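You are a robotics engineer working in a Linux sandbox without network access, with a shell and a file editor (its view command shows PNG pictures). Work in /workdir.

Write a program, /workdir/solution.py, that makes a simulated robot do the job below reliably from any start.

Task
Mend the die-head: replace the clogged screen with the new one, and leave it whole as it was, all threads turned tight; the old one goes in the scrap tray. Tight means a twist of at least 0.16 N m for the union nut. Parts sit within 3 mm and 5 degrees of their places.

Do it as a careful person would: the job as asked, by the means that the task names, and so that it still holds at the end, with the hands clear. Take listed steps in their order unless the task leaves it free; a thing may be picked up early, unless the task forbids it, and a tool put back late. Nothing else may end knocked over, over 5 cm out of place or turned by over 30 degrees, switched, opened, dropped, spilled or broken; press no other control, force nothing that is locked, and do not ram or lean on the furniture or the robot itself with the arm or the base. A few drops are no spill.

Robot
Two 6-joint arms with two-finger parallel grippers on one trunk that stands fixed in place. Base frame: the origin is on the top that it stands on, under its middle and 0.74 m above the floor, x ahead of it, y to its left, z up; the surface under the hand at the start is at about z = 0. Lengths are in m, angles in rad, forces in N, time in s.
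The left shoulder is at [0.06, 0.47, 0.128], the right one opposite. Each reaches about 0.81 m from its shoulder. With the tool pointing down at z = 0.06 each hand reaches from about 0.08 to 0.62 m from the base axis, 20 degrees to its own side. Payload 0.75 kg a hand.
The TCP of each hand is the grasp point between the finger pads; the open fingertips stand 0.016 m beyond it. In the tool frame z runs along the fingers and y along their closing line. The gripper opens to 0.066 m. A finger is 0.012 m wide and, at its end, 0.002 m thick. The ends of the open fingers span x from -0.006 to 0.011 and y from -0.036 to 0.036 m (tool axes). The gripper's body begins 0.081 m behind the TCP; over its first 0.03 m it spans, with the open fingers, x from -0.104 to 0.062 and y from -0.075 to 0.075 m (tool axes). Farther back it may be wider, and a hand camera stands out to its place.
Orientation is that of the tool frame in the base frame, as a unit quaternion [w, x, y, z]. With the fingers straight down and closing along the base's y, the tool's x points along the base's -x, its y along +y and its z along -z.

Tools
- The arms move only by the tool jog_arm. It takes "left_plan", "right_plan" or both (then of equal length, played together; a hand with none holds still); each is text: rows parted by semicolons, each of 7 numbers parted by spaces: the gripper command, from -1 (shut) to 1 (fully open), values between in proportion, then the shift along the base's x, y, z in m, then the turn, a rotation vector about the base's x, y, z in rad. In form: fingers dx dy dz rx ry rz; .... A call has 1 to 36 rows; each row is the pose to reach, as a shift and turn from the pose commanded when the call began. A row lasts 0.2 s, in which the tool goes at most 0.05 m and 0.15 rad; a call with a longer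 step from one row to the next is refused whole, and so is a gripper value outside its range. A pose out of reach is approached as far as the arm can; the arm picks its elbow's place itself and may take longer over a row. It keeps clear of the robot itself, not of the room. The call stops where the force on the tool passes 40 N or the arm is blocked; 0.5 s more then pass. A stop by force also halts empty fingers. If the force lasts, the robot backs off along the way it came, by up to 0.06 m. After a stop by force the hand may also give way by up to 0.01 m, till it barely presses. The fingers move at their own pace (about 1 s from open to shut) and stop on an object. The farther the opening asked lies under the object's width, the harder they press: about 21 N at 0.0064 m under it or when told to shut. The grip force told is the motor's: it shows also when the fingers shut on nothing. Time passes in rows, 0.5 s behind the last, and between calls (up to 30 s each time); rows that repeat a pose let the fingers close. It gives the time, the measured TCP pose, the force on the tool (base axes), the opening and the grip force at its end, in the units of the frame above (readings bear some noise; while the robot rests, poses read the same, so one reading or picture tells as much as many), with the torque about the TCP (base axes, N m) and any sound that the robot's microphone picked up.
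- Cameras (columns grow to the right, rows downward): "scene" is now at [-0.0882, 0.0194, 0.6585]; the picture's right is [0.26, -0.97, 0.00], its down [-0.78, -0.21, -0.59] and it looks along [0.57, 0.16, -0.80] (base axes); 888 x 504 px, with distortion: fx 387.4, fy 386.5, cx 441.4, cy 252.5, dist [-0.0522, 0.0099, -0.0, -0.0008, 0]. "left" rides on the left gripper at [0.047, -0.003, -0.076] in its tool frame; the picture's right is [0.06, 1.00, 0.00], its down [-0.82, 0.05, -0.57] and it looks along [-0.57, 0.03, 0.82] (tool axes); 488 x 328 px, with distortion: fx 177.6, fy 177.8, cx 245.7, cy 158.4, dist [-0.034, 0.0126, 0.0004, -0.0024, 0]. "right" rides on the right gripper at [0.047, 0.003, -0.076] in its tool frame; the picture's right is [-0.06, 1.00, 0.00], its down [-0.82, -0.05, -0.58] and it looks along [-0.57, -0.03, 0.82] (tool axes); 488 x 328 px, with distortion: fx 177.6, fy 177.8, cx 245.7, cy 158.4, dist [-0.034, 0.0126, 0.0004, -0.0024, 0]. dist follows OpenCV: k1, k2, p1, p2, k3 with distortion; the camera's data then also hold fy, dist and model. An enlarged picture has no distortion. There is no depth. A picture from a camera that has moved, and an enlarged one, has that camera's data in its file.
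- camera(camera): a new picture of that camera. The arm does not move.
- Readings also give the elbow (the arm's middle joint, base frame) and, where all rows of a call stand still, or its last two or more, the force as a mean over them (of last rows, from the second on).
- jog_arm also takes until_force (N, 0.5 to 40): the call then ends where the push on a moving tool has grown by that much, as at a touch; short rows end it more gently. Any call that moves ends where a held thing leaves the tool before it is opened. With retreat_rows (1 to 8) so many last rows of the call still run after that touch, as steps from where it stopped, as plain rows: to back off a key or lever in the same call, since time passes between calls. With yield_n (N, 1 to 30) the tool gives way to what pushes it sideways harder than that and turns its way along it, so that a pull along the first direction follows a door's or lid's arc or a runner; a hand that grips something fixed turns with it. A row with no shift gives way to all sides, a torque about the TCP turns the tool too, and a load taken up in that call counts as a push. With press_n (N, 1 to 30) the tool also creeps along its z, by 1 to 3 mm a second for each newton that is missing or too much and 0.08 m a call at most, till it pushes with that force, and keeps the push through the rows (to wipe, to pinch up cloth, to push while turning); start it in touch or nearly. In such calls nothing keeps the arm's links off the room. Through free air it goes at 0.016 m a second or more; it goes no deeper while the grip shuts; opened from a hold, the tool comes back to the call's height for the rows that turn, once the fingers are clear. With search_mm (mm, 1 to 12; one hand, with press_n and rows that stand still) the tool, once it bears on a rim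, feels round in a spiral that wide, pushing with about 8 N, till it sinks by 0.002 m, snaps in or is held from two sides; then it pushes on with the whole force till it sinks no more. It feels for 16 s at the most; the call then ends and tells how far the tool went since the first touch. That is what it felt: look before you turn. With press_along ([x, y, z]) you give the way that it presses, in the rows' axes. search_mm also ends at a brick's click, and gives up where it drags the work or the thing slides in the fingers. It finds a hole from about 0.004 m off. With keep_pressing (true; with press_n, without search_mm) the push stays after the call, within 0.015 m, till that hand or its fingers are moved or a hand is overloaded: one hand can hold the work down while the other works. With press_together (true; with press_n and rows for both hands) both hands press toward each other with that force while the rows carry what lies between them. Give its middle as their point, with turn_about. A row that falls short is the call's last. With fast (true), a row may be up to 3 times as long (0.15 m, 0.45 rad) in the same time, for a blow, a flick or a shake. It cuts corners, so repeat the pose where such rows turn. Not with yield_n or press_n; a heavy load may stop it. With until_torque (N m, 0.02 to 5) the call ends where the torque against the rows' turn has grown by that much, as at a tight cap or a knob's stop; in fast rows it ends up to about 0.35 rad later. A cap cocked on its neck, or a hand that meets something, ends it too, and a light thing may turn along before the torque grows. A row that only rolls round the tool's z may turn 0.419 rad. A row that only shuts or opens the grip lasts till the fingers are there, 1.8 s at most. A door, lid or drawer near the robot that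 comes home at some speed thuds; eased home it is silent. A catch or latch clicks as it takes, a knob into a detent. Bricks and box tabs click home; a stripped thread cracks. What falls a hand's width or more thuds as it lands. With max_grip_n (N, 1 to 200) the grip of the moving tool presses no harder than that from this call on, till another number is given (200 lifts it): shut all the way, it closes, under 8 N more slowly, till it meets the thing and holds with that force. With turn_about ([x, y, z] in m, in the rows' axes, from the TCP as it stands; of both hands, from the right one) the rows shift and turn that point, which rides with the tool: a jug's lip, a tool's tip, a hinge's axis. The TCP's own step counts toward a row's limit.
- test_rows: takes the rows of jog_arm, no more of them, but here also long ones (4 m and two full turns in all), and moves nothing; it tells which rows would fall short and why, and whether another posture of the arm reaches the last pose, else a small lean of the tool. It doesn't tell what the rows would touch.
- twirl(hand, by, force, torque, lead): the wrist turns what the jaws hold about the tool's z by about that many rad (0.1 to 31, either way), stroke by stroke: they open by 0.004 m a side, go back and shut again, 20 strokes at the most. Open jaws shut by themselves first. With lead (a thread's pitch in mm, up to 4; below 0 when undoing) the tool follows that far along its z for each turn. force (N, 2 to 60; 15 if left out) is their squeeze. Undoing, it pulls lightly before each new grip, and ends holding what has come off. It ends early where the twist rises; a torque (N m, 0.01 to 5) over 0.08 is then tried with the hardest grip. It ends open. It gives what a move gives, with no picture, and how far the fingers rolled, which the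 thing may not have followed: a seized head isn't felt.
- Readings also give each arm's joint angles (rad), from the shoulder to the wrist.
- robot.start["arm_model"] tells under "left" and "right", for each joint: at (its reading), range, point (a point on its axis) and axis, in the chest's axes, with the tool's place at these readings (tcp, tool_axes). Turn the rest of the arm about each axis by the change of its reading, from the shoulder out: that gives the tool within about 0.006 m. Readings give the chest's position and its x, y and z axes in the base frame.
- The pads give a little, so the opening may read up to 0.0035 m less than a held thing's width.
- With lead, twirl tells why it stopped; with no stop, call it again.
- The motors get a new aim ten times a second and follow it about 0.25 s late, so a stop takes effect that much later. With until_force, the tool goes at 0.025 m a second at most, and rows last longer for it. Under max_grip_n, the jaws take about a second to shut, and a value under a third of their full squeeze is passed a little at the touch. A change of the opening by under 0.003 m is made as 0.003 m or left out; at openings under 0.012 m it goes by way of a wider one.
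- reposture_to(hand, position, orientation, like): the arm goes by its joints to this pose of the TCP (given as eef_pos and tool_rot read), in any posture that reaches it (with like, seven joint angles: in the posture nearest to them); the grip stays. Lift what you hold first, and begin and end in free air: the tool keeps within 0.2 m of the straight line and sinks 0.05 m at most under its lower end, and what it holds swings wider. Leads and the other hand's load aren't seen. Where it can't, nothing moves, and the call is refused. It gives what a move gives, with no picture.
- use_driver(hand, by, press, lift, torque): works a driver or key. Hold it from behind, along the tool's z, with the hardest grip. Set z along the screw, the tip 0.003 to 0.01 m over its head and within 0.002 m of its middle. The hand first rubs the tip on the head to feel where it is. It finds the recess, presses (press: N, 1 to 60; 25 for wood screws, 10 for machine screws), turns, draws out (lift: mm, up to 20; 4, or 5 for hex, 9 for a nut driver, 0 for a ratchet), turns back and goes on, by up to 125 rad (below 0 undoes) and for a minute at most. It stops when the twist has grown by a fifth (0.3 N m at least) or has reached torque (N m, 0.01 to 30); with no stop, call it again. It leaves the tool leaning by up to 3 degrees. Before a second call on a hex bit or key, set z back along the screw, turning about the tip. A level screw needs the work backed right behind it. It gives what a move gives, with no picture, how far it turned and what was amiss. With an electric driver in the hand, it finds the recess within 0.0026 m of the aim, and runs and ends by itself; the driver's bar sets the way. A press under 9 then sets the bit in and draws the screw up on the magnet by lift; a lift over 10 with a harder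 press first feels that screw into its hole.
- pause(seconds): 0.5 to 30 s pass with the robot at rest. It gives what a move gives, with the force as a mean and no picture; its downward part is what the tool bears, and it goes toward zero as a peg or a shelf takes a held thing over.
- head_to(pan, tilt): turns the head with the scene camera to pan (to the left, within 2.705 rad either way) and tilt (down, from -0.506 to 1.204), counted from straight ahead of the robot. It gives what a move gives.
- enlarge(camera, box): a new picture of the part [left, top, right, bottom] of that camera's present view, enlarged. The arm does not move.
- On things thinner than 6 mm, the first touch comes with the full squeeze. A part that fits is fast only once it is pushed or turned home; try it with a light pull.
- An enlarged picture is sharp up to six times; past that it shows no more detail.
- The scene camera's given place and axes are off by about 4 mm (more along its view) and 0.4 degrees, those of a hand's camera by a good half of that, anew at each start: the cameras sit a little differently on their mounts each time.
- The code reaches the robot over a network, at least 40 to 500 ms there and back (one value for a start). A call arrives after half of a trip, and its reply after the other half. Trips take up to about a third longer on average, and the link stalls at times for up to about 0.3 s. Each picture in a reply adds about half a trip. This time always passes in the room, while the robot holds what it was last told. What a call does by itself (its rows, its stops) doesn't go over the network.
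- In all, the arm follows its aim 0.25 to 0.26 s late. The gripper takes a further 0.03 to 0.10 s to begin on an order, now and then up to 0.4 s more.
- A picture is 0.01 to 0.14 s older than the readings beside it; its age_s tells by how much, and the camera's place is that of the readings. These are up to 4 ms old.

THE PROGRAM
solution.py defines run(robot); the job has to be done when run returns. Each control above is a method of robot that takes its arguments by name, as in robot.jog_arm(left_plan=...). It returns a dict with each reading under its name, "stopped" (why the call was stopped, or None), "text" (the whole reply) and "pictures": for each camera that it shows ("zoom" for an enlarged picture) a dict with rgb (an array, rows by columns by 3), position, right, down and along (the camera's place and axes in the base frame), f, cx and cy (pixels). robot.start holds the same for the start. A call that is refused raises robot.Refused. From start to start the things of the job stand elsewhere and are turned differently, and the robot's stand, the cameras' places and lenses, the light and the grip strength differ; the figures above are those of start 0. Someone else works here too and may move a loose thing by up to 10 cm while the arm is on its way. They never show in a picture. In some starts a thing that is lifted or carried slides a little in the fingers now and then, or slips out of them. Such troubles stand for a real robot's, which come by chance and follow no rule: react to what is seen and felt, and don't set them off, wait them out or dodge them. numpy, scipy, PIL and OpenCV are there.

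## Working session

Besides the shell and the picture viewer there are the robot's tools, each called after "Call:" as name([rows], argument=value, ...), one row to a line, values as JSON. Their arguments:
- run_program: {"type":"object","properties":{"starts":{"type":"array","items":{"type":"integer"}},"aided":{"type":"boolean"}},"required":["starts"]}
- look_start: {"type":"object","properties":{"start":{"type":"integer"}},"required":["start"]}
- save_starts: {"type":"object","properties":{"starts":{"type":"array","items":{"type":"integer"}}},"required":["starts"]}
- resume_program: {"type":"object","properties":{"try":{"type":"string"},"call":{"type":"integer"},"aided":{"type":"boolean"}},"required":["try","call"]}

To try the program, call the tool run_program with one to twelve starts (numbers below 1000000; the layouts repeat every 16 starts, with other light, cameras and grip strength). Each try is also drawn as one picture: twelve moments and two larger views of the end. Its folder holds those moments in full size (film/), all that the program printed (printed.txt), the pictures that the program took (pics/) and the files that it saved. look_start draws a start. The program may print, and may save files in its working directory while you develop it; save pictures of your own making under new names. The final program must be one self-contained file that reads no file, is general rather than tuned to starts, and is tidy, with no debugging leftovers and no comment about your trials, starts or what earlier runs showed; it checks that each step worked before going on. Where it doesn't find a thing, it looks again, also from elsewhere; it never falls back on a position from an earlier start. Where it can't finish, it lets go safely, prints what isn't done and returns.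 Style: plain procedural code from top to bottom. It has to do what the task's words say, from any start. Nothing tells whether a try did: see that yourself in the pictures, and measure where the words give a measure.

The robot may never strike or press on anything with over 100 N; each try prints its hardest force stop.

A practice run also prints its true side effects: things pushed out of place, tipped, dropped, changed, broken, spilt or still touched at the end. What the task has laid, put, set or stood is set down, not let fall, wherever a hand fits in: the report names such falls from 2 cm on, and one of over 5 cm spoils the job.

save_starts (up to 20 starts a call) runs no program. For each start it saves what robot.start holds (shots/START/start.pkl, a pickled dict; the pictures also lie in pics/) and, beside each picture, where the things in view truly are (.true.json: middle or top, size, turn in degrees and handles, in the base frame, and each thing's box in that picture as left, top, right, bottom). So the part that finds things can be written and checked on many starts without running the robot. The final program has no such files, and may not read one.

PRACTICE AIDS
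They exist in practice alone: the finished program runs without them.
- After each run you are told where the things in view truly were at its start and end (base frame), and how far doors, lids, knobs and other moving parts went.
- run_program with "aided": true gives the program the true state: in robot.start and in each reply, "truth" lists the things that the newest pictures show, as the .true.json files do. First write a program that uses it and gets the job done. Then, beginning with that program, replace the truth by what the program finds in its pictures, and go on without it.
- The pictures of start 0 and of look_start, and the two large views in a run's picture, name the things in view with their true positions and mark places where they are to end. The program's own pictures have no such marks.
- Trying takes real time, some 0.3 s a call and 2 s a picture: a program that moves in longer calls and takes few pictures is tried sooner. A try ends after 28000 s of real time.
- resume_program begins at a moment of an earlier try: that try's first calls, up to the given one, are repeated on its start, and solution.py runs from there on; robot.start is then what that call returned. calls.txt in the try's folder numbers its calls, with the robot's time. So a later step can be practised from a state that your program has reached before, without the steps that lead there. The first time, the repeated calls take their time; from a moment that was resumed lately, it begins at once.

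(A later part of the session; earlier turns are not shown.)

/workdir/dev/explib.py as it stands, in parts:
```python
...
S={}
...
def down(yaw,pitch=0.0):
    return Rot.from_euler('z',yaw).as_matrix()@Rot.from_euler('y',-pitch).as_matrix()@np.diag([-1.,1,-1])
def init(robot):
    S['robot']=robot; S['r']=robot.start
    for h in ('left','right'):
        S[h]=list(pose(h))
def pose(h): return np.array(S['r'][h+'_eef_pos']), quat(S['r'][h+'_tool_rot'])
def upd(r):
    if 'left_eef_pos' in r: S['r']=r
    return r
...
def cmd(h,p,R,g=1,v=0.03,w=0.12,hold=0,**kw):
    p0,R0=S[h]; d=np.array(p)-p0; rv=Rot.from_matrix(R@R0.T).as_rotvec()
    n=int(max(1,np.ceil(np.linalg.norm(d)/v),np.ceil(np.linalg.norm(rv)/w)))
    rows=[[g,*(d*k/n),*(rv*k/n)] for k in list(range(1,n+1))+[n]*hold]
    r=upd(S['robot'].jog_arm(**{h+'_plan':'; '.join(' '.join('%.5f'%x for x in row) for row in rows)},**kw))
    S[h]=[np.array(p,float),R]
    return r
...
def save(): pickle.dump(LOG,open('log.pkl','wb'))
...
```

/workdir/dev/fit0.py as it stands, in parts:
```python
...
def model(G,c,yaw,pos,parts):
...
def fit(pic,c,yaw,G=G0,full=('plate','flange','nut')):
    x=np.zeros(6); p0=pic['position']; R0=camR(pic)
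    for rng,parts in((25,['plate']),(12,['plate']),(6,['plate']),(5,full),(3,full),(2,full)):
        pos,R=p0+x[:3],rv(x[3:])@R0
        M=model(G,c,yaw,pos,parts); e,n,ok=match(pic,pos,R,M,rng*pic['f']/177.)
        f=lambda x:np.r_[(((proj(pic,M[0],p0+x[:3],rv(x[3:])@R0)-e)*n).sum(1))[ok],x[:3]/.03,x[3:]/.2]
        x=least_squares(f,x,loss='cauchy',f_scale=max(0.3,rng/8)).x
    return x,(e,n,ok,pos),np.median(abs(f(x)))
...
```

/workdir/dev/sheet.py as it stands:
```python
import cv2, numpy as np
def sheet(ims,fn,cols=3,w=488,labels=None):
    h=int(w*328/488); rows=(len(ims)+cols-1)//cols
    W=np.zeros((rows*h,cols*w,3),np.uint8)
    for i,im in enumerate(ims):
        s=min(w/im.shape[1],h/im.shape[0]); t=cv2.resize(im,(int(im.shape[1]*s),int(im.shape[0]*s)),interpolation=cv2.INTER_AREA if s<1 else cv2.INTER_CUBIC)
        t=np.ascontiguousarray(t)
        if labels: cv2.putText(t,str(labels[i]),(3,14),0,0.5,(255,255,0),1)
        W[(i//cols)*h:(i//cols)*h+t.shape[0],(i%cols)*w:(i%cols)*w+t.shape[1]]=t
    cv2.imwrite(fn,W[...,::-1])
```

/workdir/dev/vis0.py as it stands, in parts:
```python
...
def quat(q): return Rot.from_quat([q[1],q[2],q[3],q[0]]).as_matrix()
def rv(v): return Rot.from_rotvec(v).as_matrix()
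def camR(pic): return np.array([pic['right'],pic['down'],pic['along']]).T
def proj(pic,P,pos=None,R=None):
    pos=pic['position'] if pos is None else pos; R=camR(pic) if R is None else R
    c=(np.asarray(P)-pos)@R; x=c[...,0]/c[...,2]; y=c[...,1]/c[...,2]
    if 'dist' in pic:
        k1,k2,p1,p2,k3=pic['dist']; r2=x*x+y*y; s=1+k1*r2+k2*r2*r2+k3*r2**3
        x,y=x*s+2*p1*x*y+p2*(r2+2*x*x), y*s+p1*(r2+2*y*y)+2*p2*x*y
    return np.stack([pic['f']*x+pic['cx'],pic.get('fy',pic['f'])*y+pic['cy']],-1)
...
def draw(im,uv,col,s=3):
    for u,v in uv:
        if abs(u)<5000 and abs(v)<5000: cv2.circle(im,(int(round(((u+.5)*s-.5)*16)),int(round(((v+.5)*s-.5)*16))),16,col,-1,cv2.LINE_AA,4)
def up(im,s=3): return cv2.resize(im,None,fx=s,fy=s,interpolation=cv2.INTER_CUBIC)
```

```bash
cd /workdir; cat > dev/kin.py <<'EOF'
JOINTS=[0,1,3,4,5,6]
def fk(model,q,chest=np.array([0,0,0.128])):
    R=np.eye(3); t=np.zeros(3); ax=[]; pts=[]
    for k,j in enumerate(JOINTS):
        a=np.array(model['axis'][j]); a=a/np.linalg.norm(a); p=np.array(model['point'][j])
        ax.append(R@a); pts.append(R@p+t+chest)
        Q=Rot.from_rotvec(a*(q[k]-model['at'][j])).as_matrix()
        t=t+R@(p-Q@p); R=R@Q
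    tcp=R@np.array(model['tcp'])+t+chest
    J=np.array([np.r_[np.cross(a,tcp-p),a] for a,p in zip(ax,pts)]).T
    return tcp,R@np.array(model['tool_axes']).T,J
def ik(model,p,R,q):
    q=np.array(q,float)
    for _ in range(30):
        p1,R1,J=fk(model,q); e=np.r_[p-p1,Rot.from_matrix(R@R1.T).as_rotvec()]
        if abs(e).max()<1e-6: break
        q+=np.clip(np.linalg.solve(J.T@J+1e-6*np.eye(6),J.T@e),-.4,.4)
    return q
EOF
python3 -c "
import sys; sys.path.insert(0,'dev')
from vis0 import *
exec(open('dev/kin.py').read())
L=pickle.load(open('runs/004_start2/log.pkl','rb')); m=pickle.load(open('shots/2/start.pkl','rb'))['arm_model']['left']
for l in L:
    r=l['r']; q=np.array(r['left_joint angles'])[JOINTS]; p,R,J=fk(m,q)
    qc=ik(m,*l['cmd']['left'],q); w=np.r_[r['left_contact_force'],r['left_torque']]
    print(l['tag'],np.round((p-r['left_eef_pos'])*1e3,1),np.round(np.degrees(Rot.from_matrix(R@quat(r['left_tool_rot']).T).as_rotvec()),2),'dq',np.round((qc-q)*1e3,1),'tau',np.round(J.T@w,2))
"
```

```text
high [-0.4  0.2 -0. ] [ 0.    0.11 -0.07] dq [ -2.4   2.7 -15.2  -7.   -4.1  -0.8] tau [-0.02  1.14  3.63  0.1   2.26  0.09]
yaw [ 0.  -0.3  0.4] [-0.03 -0.14  0.02] dq [-0.4  5.8  1.5 -7.  -2.9  2.2] tau [ 0.05 -1.41 -1.41  0.18 -0.28  0.13]
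yaw [-0.3  0.3  0.3] [-0.03 -0.03  0.02] dq [  1.5   5.5 -20.1  -1.4  13.8   9.9] tau [ 0.34 -0.99 -2.11  0.17 -1.07 -0.1 ]
yaw [ 0.   0.5 -0. ] [0.1  0.07 0.01] dq [  1.5   3.2 -19.6  10.8  -3.    1.9] tau [-0.55  0.77  3.45 -0.23  2.11 -0.09]
yaw [ 0.1 -0.1  0.3] [-0.02 -0.02 -0.06] dq [ -2.4  -4.1  -7.2  16.5 -10.7  -5.9] tau [-0.12  0.67  1.36 -0.17  0.74 -0.11]
yaw [ 0.  -0.1  0.3] [-0.01 -0.02  0.03] dq [ -2.4  -3.2 -13.5  -9.    7.1  -5.8] tau [ 0.27 -0.08 -1.45  0.19 -1.1   0.12]
yaw [-0.1 -0.6  0.2] [-0.05 -0.02 -0.18] dq [  2.9  -3.2 -13.5 -17.6  -7.1   2.5] tau [0.5  0.58 1.97 0.22 1.12 0.09]
yaw [ 0.6 -0.1 -0.2] [0.   0.01 0.14] dq [  5.   -5.5  -6.1 -14.8 -22.8  -0.3] tau [0.23 1.09 3.5  0.06 2.01 0.09]
yaw [-0.1  0.1 -0.5] [-0.01  0.07 -0.07] dq [  5.  -10.8   2.4  -0.6 -32.6 -11.3] tau [0.15 0.48 2.5  0.16 1.72 0.11]
yaw [ 0.4  0.2 -0.2] [ 0.01 -0.09 -0.07] dq [  4.6 -12.2 -13.5 -10.    9.1  15.2] tau [ 0.04 -0.06 -3.29 -0.   -2.44 -0.1 ]
shift [-0.4 -0.2 -0.2] [ 0.05  0.03 -0.09] dq [ 11.1 -12.7 -12.5 -10.   10.6  16.6] tau [-0.4  -0.24 -3.03 -0.27 -1.97 -0.13]
shift [0.4 0.2 0.6] [-0.   -0.13  0.18] dq [  1.6  14.8 -36.5 -10.   14.1   2.2] tau [0.17 1.22 3.47 0.19 1.93 0.13]
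shift [-0.1 -0.2  0.6] [ 0.09 -0.02 -0.1 ] dq [ -0.4  -8.6 -11.6 -10.1   3.7   3.2] tau [ 0.13 -0.34 -3.34  0.13 -2.19  0.1 ]
shift [-0.   0.1  0.1] [-0.01 -0.13  0.  ] dq [  9.6  14.8 -31.5 -10.    9.1  13.2] tau [-0.16  0.73  3.31 -0.16  2.   -0.13]
shift [-0.1  0.2 -0.4] [ 0.01  0.12 -0.02] dq [  5.6  15.8 -39.4 -10.   14.   11.1] tau [ 0.    1.51  3.87 -0.13  2.16 -0.09]
shift [-0.3  0.3  0. ] [0.08 0.01 0.09] dq [ -0.4 -13.2 -10.5 -10.    5.1  -0.8] tau [ 0.11  0.16 -3.2   0.12 -2.39  0.1 ]
shift [-0.2 -0.5 -0.2] [ 0.02 -0.03  0.09] dq [ -1.7  10.4 -30.2 -10.1  10.3  -0.2] tau [-0.11  0.72  3.57  0.04  2.4   0.11]
shift [ 0.1 -0.2  0. ] [ 0.01 -0.09 -0.11] dq [  9.6 -13.2  -8.5 -10.    5.1  13.2] tau [-0.31 -0.42 -3.31 -0.21 -2.23 -0.1 ]
zoom [ 0.1 -0.2  0. ] [ 0.01 -0.09 -0.11] dq [  9.6 -13.2  -8.5 -10.    5.1  13.2] tau [-0.31 -0.42 -3.31 -0.21 -2.23 -0.1 ]
grip [0.2 0.  0.5] [ 0.01 -0.09  0.01] dq [  9.6  -8.2 -15.5 -10.    7.1  11.2] tau [-0.4   0.27 -1.54 -0.2  -1.33 -0.09]
gripzoom [0.2 0.  0.5] [ 0.01 -0.09  0.01] dq [  9.6  -8.2 -15.5 -10.    7.1  11.2] tau [-0.4   0.27 -1.54 -0.2  -1.33 -0.09]
grip [-0.1  0.  -0.3] [ 0.07  0.01 -0.05] dq [  8.6  -8.2 -17.5 -10.    7.1  11.2] tau [-0.29  0.2  -1.74 -0.15 -1.47 -0.08]
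gripzoom [-0.1  0.  -0.3] [ 0.07  0.01 -0.05] dq [  8.6  -8.2 -17.5 -10.    7.1  11.2] tau [-0.29  0.2  -1.74 -0.15 -1.47 -0.08]
grip [-0.2  0.2  0.2] [0.07 0.01 0.06] dq [  8.6  -6.2 -17.5 -10.    5.1   9.2] tau [-0.33  0.61 -0.47 -0.19 -0.73 -0.1 ]
gripzoom [-0.2  0.2  0.2] [0.07 0.01 0.06] dq [  8.6  -6.2 -17.5 -10.    5.1   9.2] tau [-0.33  0.61 -0.47 -0.19 -0.73 -0.1 ]
grip [-0.2  0.3 -0.1] [0.07 0.01 0.06] dq [  8.6  -6.2 -17.5 -10.    5.1   9.2] tau [-0.08  0.14 -1.19 -0.02 -1.04 -0.04]
gripzoom [-0.2  0.3 -0.1] [0.07 0.01 0.06] dq [  8.6  -6.2 -17.5 -10.    5.1   9.2] tau [-0.08  0.14 -1.19 -0.02 -1.04 -0.04]
grip [0.1 0.3 0.1] [ 0.04 -0.04  0.06] dq [  8.6  -5.2 -17.5 -10.    5.1   9.2] tau [-0.33  0.05 -2.02 -0.15 -1.46 -0.07]
gripzoom [0.1 0.3 0.1] [ 0.04 -0.04  0.06] dq [  8.6  -5.2 -17.5 -10.    5.1   9.2] tau [-0.33  0.05 -2.02 -0.15 -1.46 -0.07]
```

```bash
cd /workdir; cat > dev/e2.py <<'EOF'
def qm(h):
    return ik(S['robot'].start['arm_model'][h],*pose(h),np.array(S['r'][h+'_joint angles'])[JOINTS])
def play(h,qs,g=1,**kw):
    m=S['robot'].start['arm_model'][h]; p0,R0=S[h]; rows=[]
    for q in qs:
        p,R,_=fk(m,q); rows.append([g,*(p-p0),*Rot.from_matrix(R@R0.T).as_rotvec()])
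    upd(S['robot'].jog_arm(**{h+'_plan':'; '.join(' '.join('%.6f'%x for x in row) for row in rows)},**kw))
    S[h]=[p,R]
def run(robot):
    init(robot); h='left'; m=robot.start['arm_model'][h]
    sg=np.array([1,1,-1,1,1,1.]); d=np.array([6,14,13,15,23,14])*1e-3*sg
    for k,c in enumerate(([.44,.25,.15],[.56,.27,.15],[.3,.47,.1])):
        az=np.arctan2(c[1]-0.47,c[0]-0.06); R=down(az); x=Rot.from_matrix(R).as_quat()
        if k==0:
            upd(robot.reposture_to(hand=h,position=c,orientation=[x[3],x[0],x[1],x[2]])); S[h]=[np.array(c),R]
        else: cmd(h,c,R)
        q0=ik(m,np.array(c),R,qm(h)); e=lambda:np.round((q0-qm(h))*1e3,1)
        print('pose',c,e())
        for n in (2,6,2):
            o=[]
            for s in (1,-1):
                play(h,[q0+s*sg*.02,q0+s*sg*.04,q0+s*sg*.05]+[q0+s*sg*.05*(1-(i+1)/n) for i in range(n)]); o.append(e())
            print(' n',n,'bias',(o[0]+o[1])/2,'band',(o[1]-o[0])/2*sg)
        upd(robot.pause(seconds=10)); print(' pause',e())
        for rep_ in (1,2):
          for s in (1,-1):
            play(h,[q0+s*sg*.03,q0+s*sg*.03,q0]+[q0+a*d for a in (1.4,-1.25,1.1,-.95,.8,-.6,0) for _ in range(rep_)]); print(' dither',rep_,e(),S['r'][h+'_contact_force'])
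EOF
cat dev/explib.py dev/kin.py dev/e2.py > solution.py
```

```text
(no output)
```

Call:
run_program(starts=[2,4], aided=true)

```text
start 2: the program ran to its end; ended at 127 s after 36 calls; force stops 0; side effects: none; picture: runs/005_start2/film.png
truly, at the start (base frame, m): die head stand middle [0.44, 0.249, 0.02], turned 49.0 degrees; new screen middle [0.438, -0.222, 0.015], turned 7.0 degrees; strand die middle [0.44, 0.249, 0.083], turned 49.0 degrees; union nut middle [0.44, 0.249, 0.053], turned 49.0 degrees; scrap tray top [0.477, 0.007, 0.004], turned -131.0 degrees; die head leaflet middle [0.191, 0.109, 0.133], turned 93.0 degrees; scrap tray middle [0.477, 0.007, 0.006], turned -131.0 degrees; spares tray middle [0.489, -0.246, 0.006], turned 96.0 degrees
truly, at the end (base frame, m): die head stand middle [0.44, 0.249, 0.02], turned 49.0 degrees; new screen middle [0.438, -0.222, 0.015], turned 7.0 degrees; strand die middle [0.44, 0.249, 0.083], turned 49.0 degrees; union nut middle [0.44, 0.249, 0.053], turned 49.0 degrees; scrap tray top [0.477, 0.007, 0.004], turned -131.0 degrees; die head leaflet middle [0.191, 0.109, 0.133], turned 93.0 degrees; scrap tray middle [0.477, 0.007, 0.006], turned -131.0 degrees; spares tray middle [0.489, -0.246, 0.006], turned 96.0 degrees
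pose [0.44, 0.25, 0.15] [-5.8 -3.6 -3.8 -0.2 -0.8 -4.7]
 n 2 bias [  1.7  -17.6  -10.05  -0.55  -1.2   -2.2 ] band [ 4.5  13.4  10.35  4.65  2.    6.8 ]
 n 6 bias [  0.05 -18.05  -9.2   -0.55  -1.6   -0.75] band [ 6.85 11.05  8.4   2.25  0.9   6.45]
 n 2 bias [  0.15 -13.1  -19.45  -0.8    6.85  -3.5 ] band [ 2.15 11.7  10.85  3.9   5.35  4.3 ]
 pause [  2.1  -4.6 -23.3   1.7  11.    0.9]
 dither 1 [ -1.1 -22.1 -10.5  -0.9   6.    2.6] [8.0, -5.2, 0.7]
 dither 1 [ -0.2 -15.8 -10.8   0.1   3.8   3.3] [3.1, -2.1, -0.1]
 dither 2 [ -1.2 -19.8  -7.5  -0.9   0.7   2.5] [1.3, -0.2, -0.8]
 dither 2 [ -0.6 -14.2 -13.9  -0.9   1.5   3. ] [-2.4, 0.8, -1.7]
pose [0.56, 0.27, 0.15] [ -4.7 -13.  -16.    2.6  -0.    3.6]
 n 2 bias [  1.   -19.45 -14.65  -0.75  -1.35   1.65] band [ 3.   20.35 18.35  1.85  6.85  6.15]
 n 6 bias [ -1.8  -23.85  -9.7    1.5   -0.4   -2.9 ] band [ 6.6  12.65  4.5  -0.4  -0.9   5.6 ]
 n 2 bias [ -1.3  -24.25  -8.35  -1.85  -2.75  -1.65] band [ 1.7  18.55 15.35  1.25  7.85  5.75]
 pause [ -0.2  -6.1 -22.3   0.2   8.    3.5]
 dither 1 [ -3.6 -30.5  -5.2  -0.6   1.3   2.4] [17.0, -7.5, 3.0]
 dither 1 [ -0.2 -15.7 -13.8   0.2  -1.1   1.5] [0.3, 0.6, -0.1]
 dither 2 [ -1.1 -26.8  -4.9  -1.7   1.5   2.8] [8.3, -3.5, -0.5]
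 dither 2 [ -2.8 -25.6  -6.4   2.5   3.    1.1] [13.7, -4.9, 2.3]
pose [0.3, 0.47, 0.1] [ -5.7 -18.3   5.1  -0.1  -6.9  -5.7]
 n 2 bias [-2.45 -8.3  -4.6   2.2  -9.05 -1.4 ] band [ 3.75  8.9  11.    2.3   2.15  0.7 ]
 n 6 bias [  2.55  -6.7  -11.    -2.15   1.8    4.5 ] band [5.45 8.3  9.9  4.55 1.6  2.4 ]
 n 2 bias [-2.2  -9.2  -8.1  -0.05 -0.7  -2.15] band [8.5  3.8  9.6  0.15 5.8  6.45]
 pause [  5.4  -8.2 -11.8  -2.1   4.    4.4]
 dither 1 [ -5.8 -10.2  -3.3   4.4  -4.5  -3.8] [-0.3, -0.8, -0.5]
 dither 1 [-6.7 -8.3 -6.   2.2  6.3 -1.7] [3.0, 1.3, 0.1]
 dither 2 [ -2.1  -6.6 -10.6   4.5   1.2   3.8] [-1.6, 0.4, -0.6]
 dither 2 [-0.4 -8.5 -8.5  2.3  5.   4.5] [4.5, 1.2, 0.4]

start 4: the program ran to its end; ended at 116 s after 36 calls; force stops 0; side effects: none; picture: runs/005_start4/film.png
truly, at the start (base frame, m): die head stand middle [0.557, 0.259, 0.02], turned 72.0 degrees; new screen middle [0.565, -0.187, 0.015], turned -78.0 degrees; strand die middle [0.557, 0.259, 0.083], turned 72.0 degrees; union nut middle [0.557, 0.259, 0.053], turned 72.0 degrees; scrap tray top [0.574, 0.019, 0.004], turned 143.0 degrees; die head leaflet middle [0.206, 0.019, 0.133], turned 93.0 degrees; scrap tray middle [0.574, 0.019, 0.006], turned 143.0 degrees; spares tray middle [0.515, -0.248, 0.006], turned 93.0 degrees
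truly, at the end (base frame, m): die head stand middle [0.557, 0.259, 0.02], turned 72.0 degrees; new screen middle [0.565, -0.187, 0.015], turned -78.0 degrees; strand die middle [0.557, 0.259, 0.083], turned 72.0 degrees; union nut middle [0.557, 0.259, 0.053], turned 72.0 degrees; scrap tray top [0.574, 0.019, 0.004], turned 143.0 degrees; die head leaflet middle [0.206, 0.019, 0.133], turned 93.0 degrees; scrap tray middle [0.574, 0.019, 0.006], turned 143.0 degrees; spares tray middle [0.515, -0.248, 0.006], turned 93.0 degrees
pose [0.44, 0.25, 0.15] [-3.1 -2.5 -5.8 -2.2  0.6 -7.5]
 n 2 bias [  0.1  -16.3  -13.05   1.2    3.2    0.25] band [ 4.5  12.3   9.55  1.5   2.1   9.35]
 n 6 bias [  1.8 -19.8  -7.5  -2.7  -1.9   2.6] band [ 7.  13.   9.9  1.1  3.9 10. ]
 n 2 bias [  0.4  -18.05 -13.1   -0.55   2.3   -0.1 ] band [ 3.1  11.65  7.8   2.75  1.6   8.7 ]
 pause [  3.2  -7.2 -17.6   1.2   5.8   6.5]
 dither 1 [ -4.  -22.7  -7.7   2.4   0.8  -0.9] [1.9, -2.0, -1.1]
 dither 1 [ -0.5 -15.5 -10.9  -1.   -0.2  -1.2] [-2.5, 0.8, -1.1]
 dither 2 [  0.4 -16.4  -8.9   3.7   7.7   3.3] [4.7, -2.1, 0.5]
 dither 2 [ -0.5 -17.4 -12.2   7.4   2.8   1.7] [0.8, -0.2, -1.4]
pose [0.56, 0.27, 0.15] [ -3.4  -5.3 -26.6   0.2   1.3   2.6]
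 n 2 bias [ -1.4  -21.55 -14.3    1.55   2.    -0.35] band [ 1.4  16.35 10.6   1.85  3.1   6.65]
 n 6 bias [ -2.05 -23.5   -9.15   3.7   -0.65   0.25] band [ 5.75 14.6   5.45  2.1   0.65  3.85]
 n 2 bias [ -1.6  -18.1  -20.1    1.9    6.2   -0.55] band [ 0.8  18.6  15.5   4.2   7.3   6.25]
 pause [ -1.1  -0.6 -32.6   4.5  14.    2.9]
 dither 1 [ -3.9 -27.9 -13.6   0.2   0.7   0.2] [-6.3, 2.5, -4.3]
 dither 1 [ -3.1 -18.2 -18.1  -0.6  12.    0.5] [14.2, -5.9, 3.8]
 dither 2 [ -0.4 -23.6 -11.9   5.   -2.1   1.8] [-5.7, 2.0, -3.4]
 dither 2 [  1.1 -22.1 -14.3   1.5   1.5   2.9] [-2.5, 0.5, -1.5]
pose [0.3, 0.47, 0.1] [ -4.1 -14.8   1.3  -0.1  -2.5  -6.1]
 n 2 bias [-2.15 -9.7  -8.05  1.05 -1.3  -3.65] band [ 8.05  8.    8.85  1.35  1.9  12.45]
 n 6 bias [-0.35 -9.85 -8.25  1.1   0.1  -0.8 ] band [7.05 8.85 9.25 3.5  2.4  5.5 ]
 n 2 bias [-1.85 -8.45 -6.2   3.35 -4.35 -1.35] band [3.45 5.55 8.6  3.45 2.05 5.95]
 pause [-0.  -5.9 -8.3  6.7 -3.8  2.9]
 dither 1 [-3.7 -8.5 -4.   4.4  2.5 -1.7] [3.5, -0.1, 0.0]
 dither 1 [-2.5 -8.7 -9.5  4.4  0.2 -0.5] [2.5, 0.8, -1.1]
 dither 2 [-0.4 -5.7 -8.7  4.5  4.5  3.5] [0.6, 1.5, -1.3]
 dither 2 [ 0.8 -5.2 -9.6  4.5  0.8 -1.2] [-0.8, 0.4, -0.7]
```

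```bash
cd /workdir; python3 - <<'EOF'
s=open('dev/e2.py').read()
open('dev/explib2.py','w').write(s[:s.index('def run')])
EOF
cat > dev/e3.py <<'EOF'
def run(robot):
    init(robot); h='left'; m=robot.start['arm_model'][h]
    c=[.5,.25,.15]
    az=np.arctan2(c[1]-0.47,c[0]-0.06); R=down(az); x=Rot.from_matrix(R).as_quat()
    upd(robot.reposture_to(hand=h,position=c,orientation=[x[3],x[0],x[1],x[2]])); S[h]=[np.array(c),R]
    q0=ik(m,np.array(c),R,qm(h)); D=[]
    def rec(q): D.append(np.r_[S['r']['t'],q-q0,qm(h)-q0,S[h][0]-c,pose(h)[0]-c,S['r'][h+'_contact_force']])
    tri=list(range(1,9))+list(range(7,-9,-1))+list(range(-7,1))
    for dirn in ([.5,1,0,1,0,0],[0,0,1,0,0,1]):
        for k in tri:
            q=q0+np.array(dirn)*k*.004; play(h,[q]); rec(q)
    for k in range(8): upd(robot.pause(seconds=.5)); rec(q)
    for k in range(8): play(h,[q]); rec(q)
    for k in tri:
        q=ik(m,np.array(c)+[0,0,k*.003],R,q0); play(h,[q]); rec(q)
    np.save('d.npy',D)
EOF
cat dev/explib.py dev/kin.py dev/explib2.py dev/e3.py > solution.py; python3 -c "import matplotlib; print(matplotlib.__version__)"
```

```text
Traceback (most recent call last):
  File "<string>", line 1, in <module>
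    import matplotlib; print(matplotlib.__version__)
    ^^^^^^^^^^^^^^^^^
ModuleNotFoundError: No module named 'matplotlib'
```

Call:
run_program(starts=[2], aided=true)

```text
start 2: the program ran to its end; ended at 141 s after 113 calls; force stops 0; side effects: none; picture: runs/006_start2/film.png
truly, at the start (base frame, m): die head stand middle [0.44, 0.249, 0.02], turned 49.0 degrees; new screen middle [0.438, -0.222, 0.015], turned 7.0 degrees; strand die middle [0.44, 0.249, 0.083], turned 49.0 degrees; union nut middle [0.44, 0.249, 0.053], turned 49.0 degrees; scrap tray top [0.477, 0.007, 0.004], turned -131.0 degrees; die head leaflet middle [0.191, 0.109, 0.133], turned 93.0 degrees; scrap tray middle [0.477, 0.007, 0.006], turned -131.0 degrees; spares tray middle [0.489, -0.246, 0.006], turned 96.0 degrees
truly, at the end (base frame, m): die head stand middle [0.44, 0.249, 0.02], turned 49.0 degrees; new screen middle [0.438, -0.222, 0.015], turned 7.0 degrees; strand die middle [0.44, 0.249, 0.083], turned 49.0 degrees; union nut middle [0.44, 0.249, 0.053], turned 49.0 degrees; scrap tray top [0.477, 0.007, 0.004], turned -131.0 degrees; die head leaflet middle [0.191, 0.109, 0.133], turned 93.0 degrees; scrap tray middle [0.477, 0.007, 0.006], turned -131.0 degrees; spares tray middle [0.489, -0.246, 0.006], turned 96.0 degrees
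```

```bash
cd /workdir; python3 -c "
import numpy as np
np.set_printoptions(precision=1, suppress=True, linewidth=200)
D=np.load('runs/006_start2/d.npy')
for d in D: print('%5.1f'%d[0],' '.join('%3.0f'%x for x in d[1:7]*1e3),'|',' '.join('%5.1f'%x for x in (d[1:7]-d[7:13])*1e3),'|',' '.join('%5.1f'%x for x in (d[16:19]-d[13:16])*1e3),'|',' '.join('%3.0f'%x for x in d[19:]))
"
```

```text
  3.0   2   4   0   4   0   0 |  -3.9  -9.6 -15.3   0.9  -1.2  -3.1 |  -3.9   0.0  -9.2 | -11   5  -3
  4.2   4   8   0   8   0   0 |  -1.1  -5.4 -16.3   3.9   3.9  -2.2 |  -2.3   1.5  -7.5 |  -5   3   1
  5.3   6  12   0  12   0   0 |   0.5  -8.4 -14.8   6.0   1.7  -2.5 |  -1.9   2.6  -8.5 |  -8   4  -1
  6.5   8  16   0  16   0   0 |   2.6 -11.1 -12.4   1.4  -4.4   0.6 |  -2.4   3.0  -9.1 | -12   6  -3
  7.7  10  20   0  20   0   0 |   3.8  -7.7 -11.6   6.8   1.3  -0.3 |  -0.6   3.9  -7.2 |  -0   1   2
  8.9  12  24   0  24   0   0 |   5.5  -4.9 -11.3   1.0   4.5   0.2 |  -0.1   3.3  -5.7 |  -3   1   2
 10.1  14  28   0  28   0   0 |   5.5  -5.1 -14.0   4.1  -0.7   0.2 |  -1.3   4.6  -6.6 |  -7   4  -0
 11.3  16  32   0  32   0   0 |   4.0  -6.3 -12.4   5.6   1.6   0.9 |  -0.8   3.9  -6.8 |  -4   3   1
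 12.5  14  28   0  28   0   0 |   1.7 -10.2 -13.0   1.6   2.0   0.6 |  -1.7   2.2  -8.8 |  -1   1   1
 13.8  12  24   0  24   0   0 |  -0.7 -14.3 -12.9  -1.5   6.0   0.2 |  -1.8   0.2 -10.8 |   4  -2   2
 15.0  10  20   0  20   0   0 |  -2.6 -18.3 -13.1  -0.5   0.7   2.2 |  -3.1  -0.0 -12.8 |   2  -1   0
 16.1   8  16   0  16   0   0 |  -5.0 -21.9 -13.9  -3.1   7.0   1.3 |  -2.8  -2.0 -14.9 |   9  -5   2
 17.4   6  12   0  12   0   0 |  -6.3 -26.0 -13.6  -7.1   6.9   0.1 |  -3.4  -3.3 -16.8 |  10  -4   1
 18.7   4   8   0   8   0   0 |  -5.9 -29.6 -13.0  -3.2  -4.3   1.7 |  -4.7  -1.5 -18.3 |   1  -2  -2
 20.0   2   4   0   4   0   0 |  -4.2 -33.9 -11.0  -7.6   0.2   1.6 |  -3.5  -2.3 -19.8 |   6  -4  -2
 21.3   0   0   0   0   0   0 |  -6.3 -36.9 -11.0  -4.3  -4.6   0.9 |  -4.4  -2.2 -21.3 |   1  -1  -5
 22.6  -2  -4   0  -4   0   0 |  -7.5 -33.2 -11.0  -3.1   0.9   1.3 |  -3.5  -3.0 -19.6 |   7  -4  -3
 23.9  -4  -8   0  -8   0   0 |  -6.2 -37.1  -8.7  -4.5  -8.2   0.2 |  -4.4  -2.2 -20.7 |  -1  -0  -6
 25.1  -6 -12   0 -12   0   0 |  -4.0 -32.4  -8.8  -6.7  -0.9   0.2 |  -2.8  -2.3 -18.5 |   8  -5   0
 26.3  -8 -16   0 -16   0   0 |  -5.4 -32.3 -10.2  -5.4   1.4   0.6 |  -2.8  -2.8 -18.9 |   8  -6  -0
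 27.5 -10 -20   0 -20   0   0 |  -4.9 -31.4 -13.2  -4.1   4.5   2.7 |  -2.5  -2.3 -19.4 |   8  -5  -1
 28.7 -12 -24   0 -24   0   0 |  -4.1 -35.2 -10.3  -1.8   2.0   2.7 |  -1.9  -1.7 -20.4 |   8  -4   0
 30.0 -14 -28   0 -28   0   0 |  -4.5 -35.1 -12.0  -1.4   0.7   2.2 |  -2.4  -1.6 -20.8 |   5  -3  -3
 31.2 -16 -32   0 -32   0   0 |  -5.7 -38.2 -10.6  -3.9  -4.0   1.0 |  -3.4  -2.3 -21.9 |   1  -2  -4
 32.4 -14 -28   0 -28   0   0 |  -2.5 -33.4 -10.5   0.6  -2.9   2.1 |  -2.2  -0.2 -19.5 |   5  -2  -3
 33.5 -12 -24   0 -24   0   0 |  -0.1 -31.6  -6.2   1.1  -2.2   0.9 |  -0.8   0.6 -17.4 |   4  -3  -1
 34.7 -10 -20   0 -20   0   0 |   1.5 -26.7  -7.0   5.6  -0.4   0.4 |  -0.0   2.1 -15.2 |   5  -2  -0
 35.9  -8 -16   0 -16   0   0 |   3.5 -22.6  -6.6   9.1  -2.9   0.4 |   0.2   3.8 -13.0 |  -0   1  -1
 37.1  -6 -12   0 -12   0   0 |   5.6 -18.5  -6.2  -1.5  -4.1   1.4 |  -0.5   3.0 -10.9 |  -5   3  -2
 38.4  -4  -8   0  -8   0   0 |   6.0 -11.9  -9.3  -2.4   1.7   0.0 |  -0.2   2.8  -8.6 |  -6   3  -1
 39.6  -2  -4   0  -4   0   0 |   5.2  -9.0  -9.6   2.0   4.9  -0.8 |   0.5   3.1  -7.3 |   2  -0   3
 40.8   0   0   0   0   0   0 |   3.9 -10.1  -5.2   2.7   0.3   0.0 |   0.3   2.6  -6.5 |  -3   3   1
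 42.1   0   0   4   0   0   4 |   3.0  -9.3  -4.5   2.2   0.9   3.1 |   0.3   2.0  -5.9 |   2   0   3
 43.3   0   0   8   0   0   8 |   3.4  -7.7  -9.5   0.2   8.7   7.6 |   0.6   1.6  -6.6 |   5  -1   4
 44.5   0   0  12   0   0  12 |   2.5 -10.2  -4.9   2.2   1.9   4.7 |   0.2   1.7  -6.4 |  -0   1   3
 45.8   0   0  16   0   0  16 |   3.2  -9.6  -4.5  -0.3   3.4   3.3 |   0.5   1.4  -6.0 |   3  -1   4
 47.1   0   0  20   0   0  20 |   3.2 -10.5  -3.4   0.7   2.9   5.3 |   0.7   1.5  -6.2 |   2   1   3
 48.3   0   0  24   0   0  24 |   2.5 -10.5  -6.3  -0.8   3.9   4.3 |   0.0   1.1  -7.0 |   5  -2   4
 49.7   0   0  28   0   0  28 |   2.4  -9.6 -11.1  -2.9   4.0   2.6 |  -1.2   1.2  -7.9 |  -3   1  -1
 50.9   0   0  32   0   0  32 |   2.3 -10.0 -10.3  -1.0  -1.1   4.4 |  -1.8   1.9  -7.8 |  -6   4  -0
 52.1   0   0  28   0   0  28 |   3.0 -10.4 -14.7  -2.4   2.1   1.2 |  -2.1   2.1  -9.3 |  -0   0   0
 53.3   0   0  24   0   0  24 |   2.4 -10.5 -18.5  -1.0  -0.4  -3.5 |  -3.3   2.7 -10.5 |  -9   4  -3
 54.5   0   0  20   0   0  20 |   2.5 -11.4 -14.3  -1.9  -3.4  -5.4 |  -3.0   2.4  -9.7 | -11   6  -3
 55.7   0   0  16   0   0  16 |   1.8 -11.3 -18.5  -0.9   0.7  -8.3 |  -3.2   2.3 -10.9 |  -7   3  -2
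 57.0   0   0  12   0   0  12 |   1.7 -12.2 -20.8  -0.8  -0.2  -8.0 |  -3.8   2.6 -12.0 |  -8   4  -3
 58.2   0   0   8   0   0   8 |   2.7 -11.5 -20.1  -1.1   0.7  -3.2 |  -3.2   2.8 -11.5 | -10   5  -3
 59.4   0   0   4   0   0   4 |   2.0 -11.2 -19.0   0.3   1.2  -8.0 |  -2.9   2.6 -11.1 | -11   5  -3
 60.6   0   0   0   0   0   0 |   2.1 -12.5 -16.9  -1.1  -1.3  -7.4 |  -3.0   2.4 -11.1 | -11   5  -4
 62.1   0   0  -4   0   0  -4 |   2.0 -14.4 -12.3  -0.2  -4.0  -7.7 |  -2.5   2.3 -10.7 | -11   5  -3
 63.3   0   0  -8   0   0  -8 |   2.4 -13.9 -16.8  -1.5  -1.7  -2.9 |  -2.9   2.5 -11.8 | -10   4  -3
 64.5   0   0 -12   0   0 -12 |   2.0 -14.2  -7.7  -2.1  -8.1  -3.0 |  -2.4   1.8  -9.3 | -13   6  -4
 65.7   0   0 -16   0   0 -16 |   2.0 -14.3 -11.2  -1.2  -4.6  -5.1 |  -2.4   2.0 -10.4 |  -7   3  -2
 67.0   0   0 -20   0   0 -20 |   1.9 -14.8 -14.0  -1.2  -5.3  -7.2 |  -3.0   2.3 -11.5 |  -9   4  -4
 68.2   0   0 -24   0   0 -24 |   2.3 -14.1 -19.2  -1.8   1.5  -8.8 |  -2.8   2.3 -12.7 |  -6   2  -3
 69.4   0   0 -28   0   0 -28 |   2.4 -15.1 -16.8  -0.8  -0.0  -2.1 |  -2.4   2.3 -12.6 |  -5   3  -2
 70.7   0   0 -32   0   0 -32 |   1.7 -15.4 -10.6   0.5  -4.0  -6.9 |  -1.9   2.0 -10.9 | -10   5  -3
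 71.9   0   0 -28   0   0 -28 |   2.0 -13.8  -8.9  -0.6   1.0  -3.1 |  -0.8   1.3  -9.6 |  -4   3  -1
 73.2   0   0 -24   0   0 -24 |   1.3 -14.5  -3.8   0.9  -1.8   0.1 |  -0.4   1.1  -8.3 |  -5   3  -1
 74.4   0   0 -20   0   0 -20 |   1.8 -14.0  -0.9  -0.6   1.2   4.7 |   0.7   0.5  -7.2 |   3  -1   2
 75.6   0   0 -16   0   0 -16 |   1.6 -14.3  -1.0  -1.9  -0.2   6.7 |   0.2   0.3  -7.4 |   3  -2   3
 76.8   0   0 -12   0   0 -12 |   2.4 -16.2  -1.3  -2.8   2.1   9.6 |   0.7   0.3  -8.4 |   6  -4   3
 78.0   0   0  -8   0   0  -8 |   1.9 -15.2  -3.7  -3.7   3.5  11.2 |   0.3   0.1  -8.6 |   5  -2   3
 79.3   0   0  -4   0   0  -4 |   1.5 -15.9   0.4  -2.1  -6.5   4.0 |  -0.7   0.7  -7.7 |   4  -1   3
 80.5   0   0   0   0   0   0 |   1.3 -15.0 -10.5  -0.6   5.1   5.8 |  -0.7   0.9 -10.5 |   8  -5   2
 82.0   0   0   0   0   0   0 |   1.1 -14.3 -11.9  -0.6   5.9   5.6 |  -0.9   0.9 -10.6 |   6  -2   2
 83.5   0   0   0   0   0   0 |   1.0 -14.0 -12.8  -0.6   6.4   5.5 |  -1.0   0.9 -10.7 |   5  -1   2
 85.0   0   0   0   0   0   0 |   1.1 -13.5 -14.0  -0.6   7.1   5.6 |  -1.1   1.0 -10.8 |   5  -3   2
 86.5   0   0   0   0   0   0 |   1.0 -13.2 -14.8  -0.6   7.6   5.5 |  -1.2   1.0 -10.9 |   4  -2   1
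 88.0   0   0   0   0   0   0 |   0.7 -14.8 -12.9  -1.1   5.3   5.3 |  -1.3   0.8 -11.1 |   5  -2   1
 89.5   0   0   0   0   0   0 |   0.7 -14.8 -12.9  -1.1   5.3   5.3 |  -1.3   0.8 -11.1 |   4  -1   2
 91.0   0   0   0   0   0   0 |   0.6 -14.5 -13.7  -1.1   5.9   5.2 |  -1.4   0.8 -11.2 |   4  -0   2
 92.5   0   0   0   0   0   0 |   0.5 -14.1 -14.3  -1.1   6.1   5.1 |  -1.5   0.8 -11.2 |   3  -1  -0
 93.7   0   0   0   0   0   0 |   0.5 -14.1 -14.3  -1.1   6.1   5.1 |  -1.5   0.8 -11.2 |   4  -2   0
 95.0   0   0   0   0   0   0 |   0.4 -13.8 -14.9  -1.1   6.3   5.0 |  -1.6   0.8 -11.2 |   3  -1   0
 96.1   0   0   0   0   0   0 |   0.4 -13.8 -15.2  -1.1   6.7   5.0 |  -1.6   0.8 -11.3 |   3  -1   0
 97.3   0   0   0   0   0   0 |   0.4 -13.4 -15.8  -1.1   6.9   4.9 |  -1.7   0.8 -11.3 |   1  -0   1
 98.5   0   0   0   0   0   0 |   0.4 -13.4 -15.8  -1.1   6.9   4.9 |  -1.7   0.8 -11.3 |   3  -1   1
 99.7   0   0   0   0   0   0 |   0.4 -13.4 -15.8  -1.1   6.9   4.9 |  -1.7   0.8 -11.3 |   2   0   1
100.9   0   0   0   0   0   0 |   0.3 -13.1 -16.4  -1.1   7.1   4.8 |  -1.8   0.8 -11.3 |   1  -0   1
102.1   0   0   0   0   0   0 |   0.3 -13.1 -16.4  -1.1   7.1   4.8 |  -1.8   0.8 -11.3 |   2  -0   0
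103.3   0  -1  -9  -0  10   0 |   0.7 -15.8 -22.5  -1.4   5.7   5.2 |  -3.1   1.6 -14.4 |  -5   2  -4
104.5   0  -1 -18  -0  19   0 |   0.7 -13.9 -29.9  -1.4  11.3   5.2 |  -3.5   1.8 -15.7 |  -6   4  -4
105.8   0  -1 -28  -0  29   0 |   0.4 -16.4 -20.0  -1.0   5.8   4.9 |  -2.4   1.2 -14.0 |  -8   4  -4
107.0   0  -2 -37  -0  39   0 |   0.8 -17.6 -20.8  -1.4   5.8   5.3 |  -2.4   1.3 -14.8 |  -7   4  -5
108.2   0  -2 -47  -0  49   0 |   0.5 -16.2 -26.4  -1.4  10.1   5.0 |  -2.7   1.3 -15.8 |  -6   4  -4
109.4   0  -2 -57  -0  59   0 |   0.8 -14.9 -28.8  -1.4  11.2   5.3 |  -2.8   1.5 -15.9 |  -8   3  -5
110.6   0  -2 -67  -0  69   0 |   0.8 -15.7 -29.1  -1.4  12.3   5.4 |  -2.5   1.4 -16.4 |  -8   4  -4
111.8   0  -1 -78  -0  79   0 |   0.7 -16.2 -24.3  -1.4   8.0   5.2 |  -2.3   1.2 -15.2 |  -7   5  -4
113.0   0  -2 -67  -0  69   0 |   0.9 -15.9 -13.3  -1.5   5.0   5.4 |  -0.9   0.6 -11.8 |   5  -2   1
114.2   0  -2 -57  -0  59   0 |   1.3 -15.3  -6.2  -2.1   3.6   5.8 |   0.1   0.2  -9.4 |   6  -3   4
115.4   0  -2 -47  -0  49   0 |   1.0 -15.4  -5.8  -2.1   3.2   5.6 |   0.0   0.1  -9.3 |   8  -3   3
116.7   0  -2 -37  -0  39   0 |   0.7 -15.0  -3.7  -1.7   2.7   5.2 |   0.2  -0.1  -8.5 |   7  -3   3
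117.9   0  -1 -28  -0  29   0 |   0.3 -15.5  -0.2  -1.7  -0.3   4.9 |   0.2  -0.3  -7.7 |   6  -3   3
119.2   0  -1 -18  -0  19   0 |   0.5 -14.7  -2.6  -1.7   1.3   5.1 |   0.0  -0.1  -8.0 |   6  -2   3
120.4   0  -1  -9  -0  10   0 |   0.6 -14.5  -4.9  -1.7   3.4   5.2 |  -0.1  -0.0  -8.6 |   6  -3   3
121.5   0   0   0   0   0   0 |   0.2 -12.9  -2.8  -1.2   1.7   4.8 |  -0.1  -0.1  -7.2 |   6  -3   4
122.8   0   1   9   0 -10  -0 |   0.3 -14.1   2.4  -1.2  -2.4   4.9 |   0.2  -0.2  -6.2 |   4  -2   4
124.0   0   2  18   0 -19  -0 |   0.6 -11.2  -2.3  -2.7   1.8   5.4 |  -0.1  -0.2  -6.2 |   4  -3   3
125.2   0   2  26   0 -29  -0 |   0.2 -11.6  -4.0  -1.2   1.5   4.8 |  -0.5   0.1  -6.9 |   5  -3   3
126.4   0   3  34   0 -38  -0 |   0.6 -10.4  -4.4  -1.2   0.7   5.2 |  -0.7   0.4  -6.4 |   5  -2   3
127.6   0   5  43   0 -47  -0 |   0.5  -8.4  -6.7  -0.8   2.9   5.1 |  -0.8   0.5  -6.1 |   4  -3   4
128.8   0   6  51   0 -56  -0 |   0.9  -5.8  -9.6  -2.3   5.6   5.7 |  -1.0   0.5  -5.7 |   4  -2   3
130.1   0   7  59   0 -66  -0 |   0.5  -5.3  -6.0  -2.3   1.6   5.2 |  -1.1   0.3  -4.4 |   3  -1   3
131.3   0   9  66   0 -75  -0 |   0.7  -4.5  -5.4  -1.8   2.1   5.5 |  -0.8   0.4  -3.8 |   1   0   4
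132.6   0   7  59   0 -66  -0 |  -0.0  -7.4 -13.3  -0.8   8.6   4.5 |  -1.4   0.5  -7.6 |  -1   1   1
133.8   0   6  51   0 -56  -0 |   1.0  -8.8 -20.5  -2.6   9.4   5.8 |  -2.7   1.3 -10.4 |  -4   3  -1
135.0   0   5  43   0 -47  -0 |   0.5 -10.4 -22.4  -2.0   6.5   5.2 |  -3.6   1.6 -11.7 | -10   5  -3
136.2   0   3  34   0 -38  -0 |   0.9 -11.3 -24.2  -2.5   7.3   3.7 |  -3.7   1.8 -12.7 |  -9   4  -3
137.4   0   2  26   0 -29  -0 |   1.2 -12.2 -25.0  -2.9   7.1   4.0 |  -3.8   1.9 -13.4 |  -8   5  -4
138.7   0   2  18   0 -19  -0 |   1.4 -12.7 -25.6  -2.9   8.1   4.2 |  -3.6   1.9 -13.8 |  -8   4  -4
139.8   0   1   9   0 -10  -0 |   0.5 -13.8 -29.5  -1.5  10.8   3.2 |  -3.9   1.9 -15.5 |  -6   3  -4
141.1   0   0   0   0   0   0 |   0.3 -13.7 -31.6  -1.5  12.8   3.0 |  -3.9   1.8 -16.1 |  -6   4  -5
```

```bash
cd /workdir
cat > dev/fit1.py <<'EOF'
import sys; sys.path.insert(0,'dev')
from fit0 import *
exec(open('dev/kin.py').read())
LL=pickle.load(open('runs/004_start2/log.pkl','rb')); L=LL[:19]; c=[.44,.249]; yaw=np.radians(49)
m=pickle.load(open('shots/2/start.pkl','rb'))['arm_model']['left']
G=dict(ph=.012,ch=.0015,fr=.04,fz=.018,nr=.0275,nz=.083,cr=.01,cz=.095)
O=[]
for l in L:
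    pic=l['pic']; x,_,res=fit(pic,c,yaw,G); p=np.array(l['r']['left_eef_pos']); Rt=quat(l['r']['left_tool_rot'])
    q=ik(m,p,Rt,np.array(l['r']['left_joint angles'])[JOINTS])
    O.append((q,Rt.T@(pic['position']-p),Rt.T@camR(pic),pic['position']+x[:3],rv(x[3:])@camR(pic)))
print('mount',np.mean([o[1] for o in O],0),np.std([o[1] for o in O],0))
def res(z):
    o=[]
    for q,mp,mR,cp,cR in O:
        p,R,_=fk(m,q+z[:6]); o+=[(p+R@(mp+z[6:9])-cp)/.0003,Rot.from_matrix(R@rv(z[9:])@mR@cR.T).as_rotvec()/.002]
    return np.concatenate(o+[z[6:9]/.003,z[9:]/.004])
r=least_squares(res,np.zeros(12)); z=r.x; print('delta',z[:6],'mount mm',z[6:9]*1e3,'deg',np.degrees(z[9:]),'rms',r.fun.std())
mp=np.mean([o[1] for o in O],0)+z[6:9]; mR=rv(z[9:])@np.mean([o[2] for o in O],0)
pic=L[18]['pic']
for u,v in ((418,589),(433,681),(1108,627),(1083,719),(405,589),(1121,628)):
    d=mR@[((u+.5)/3-.5-pic['cx'])/pic['f'],((v+.5)/3-.5-pic['cy'])/pic['f'],1]; print((mp+d*(0.016-mp[2])/d[2])*1e3)
ims=[]
for i in (20,22,24,28):
    pic=LL[i]['pic']; im=up(pic['rgb'],2); w=LL[i]['r']['left_opening']/2
    draw(im,proj(pic,[[x,s*w,.016] for x in(-.006,0,.006) for s in(1,-1)],mp,mR),(255,0,0),2); ims.append(im)
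from sheet import sheet
sheet(ims,'my/a.png',2,750)
EOF
python3 dev/fit1.py
```

```text
mount [ 0.0473 -0.0033 -0.076 ] [0.0008 0.0005 0.0003]
delta [ 0.0356 -0.0121  0.0179 -0.07   -0.0374  0.0281] mount mm [ 1.3379 -2.3205 -0.3873] deg [ 0.057  -0.1484  0.0186] rms 0.6635947435853348
[  9.3481 -33.3071  16.    ]
[ -0.2164 -32.9528  16.    ]
[ 9.4414 32.1577 16.    ]
[-0.5849 32.2895 16.    ]
[  9.2753 -34.522   16.    ]
[ 9.4144 33.427  16.    ]
```

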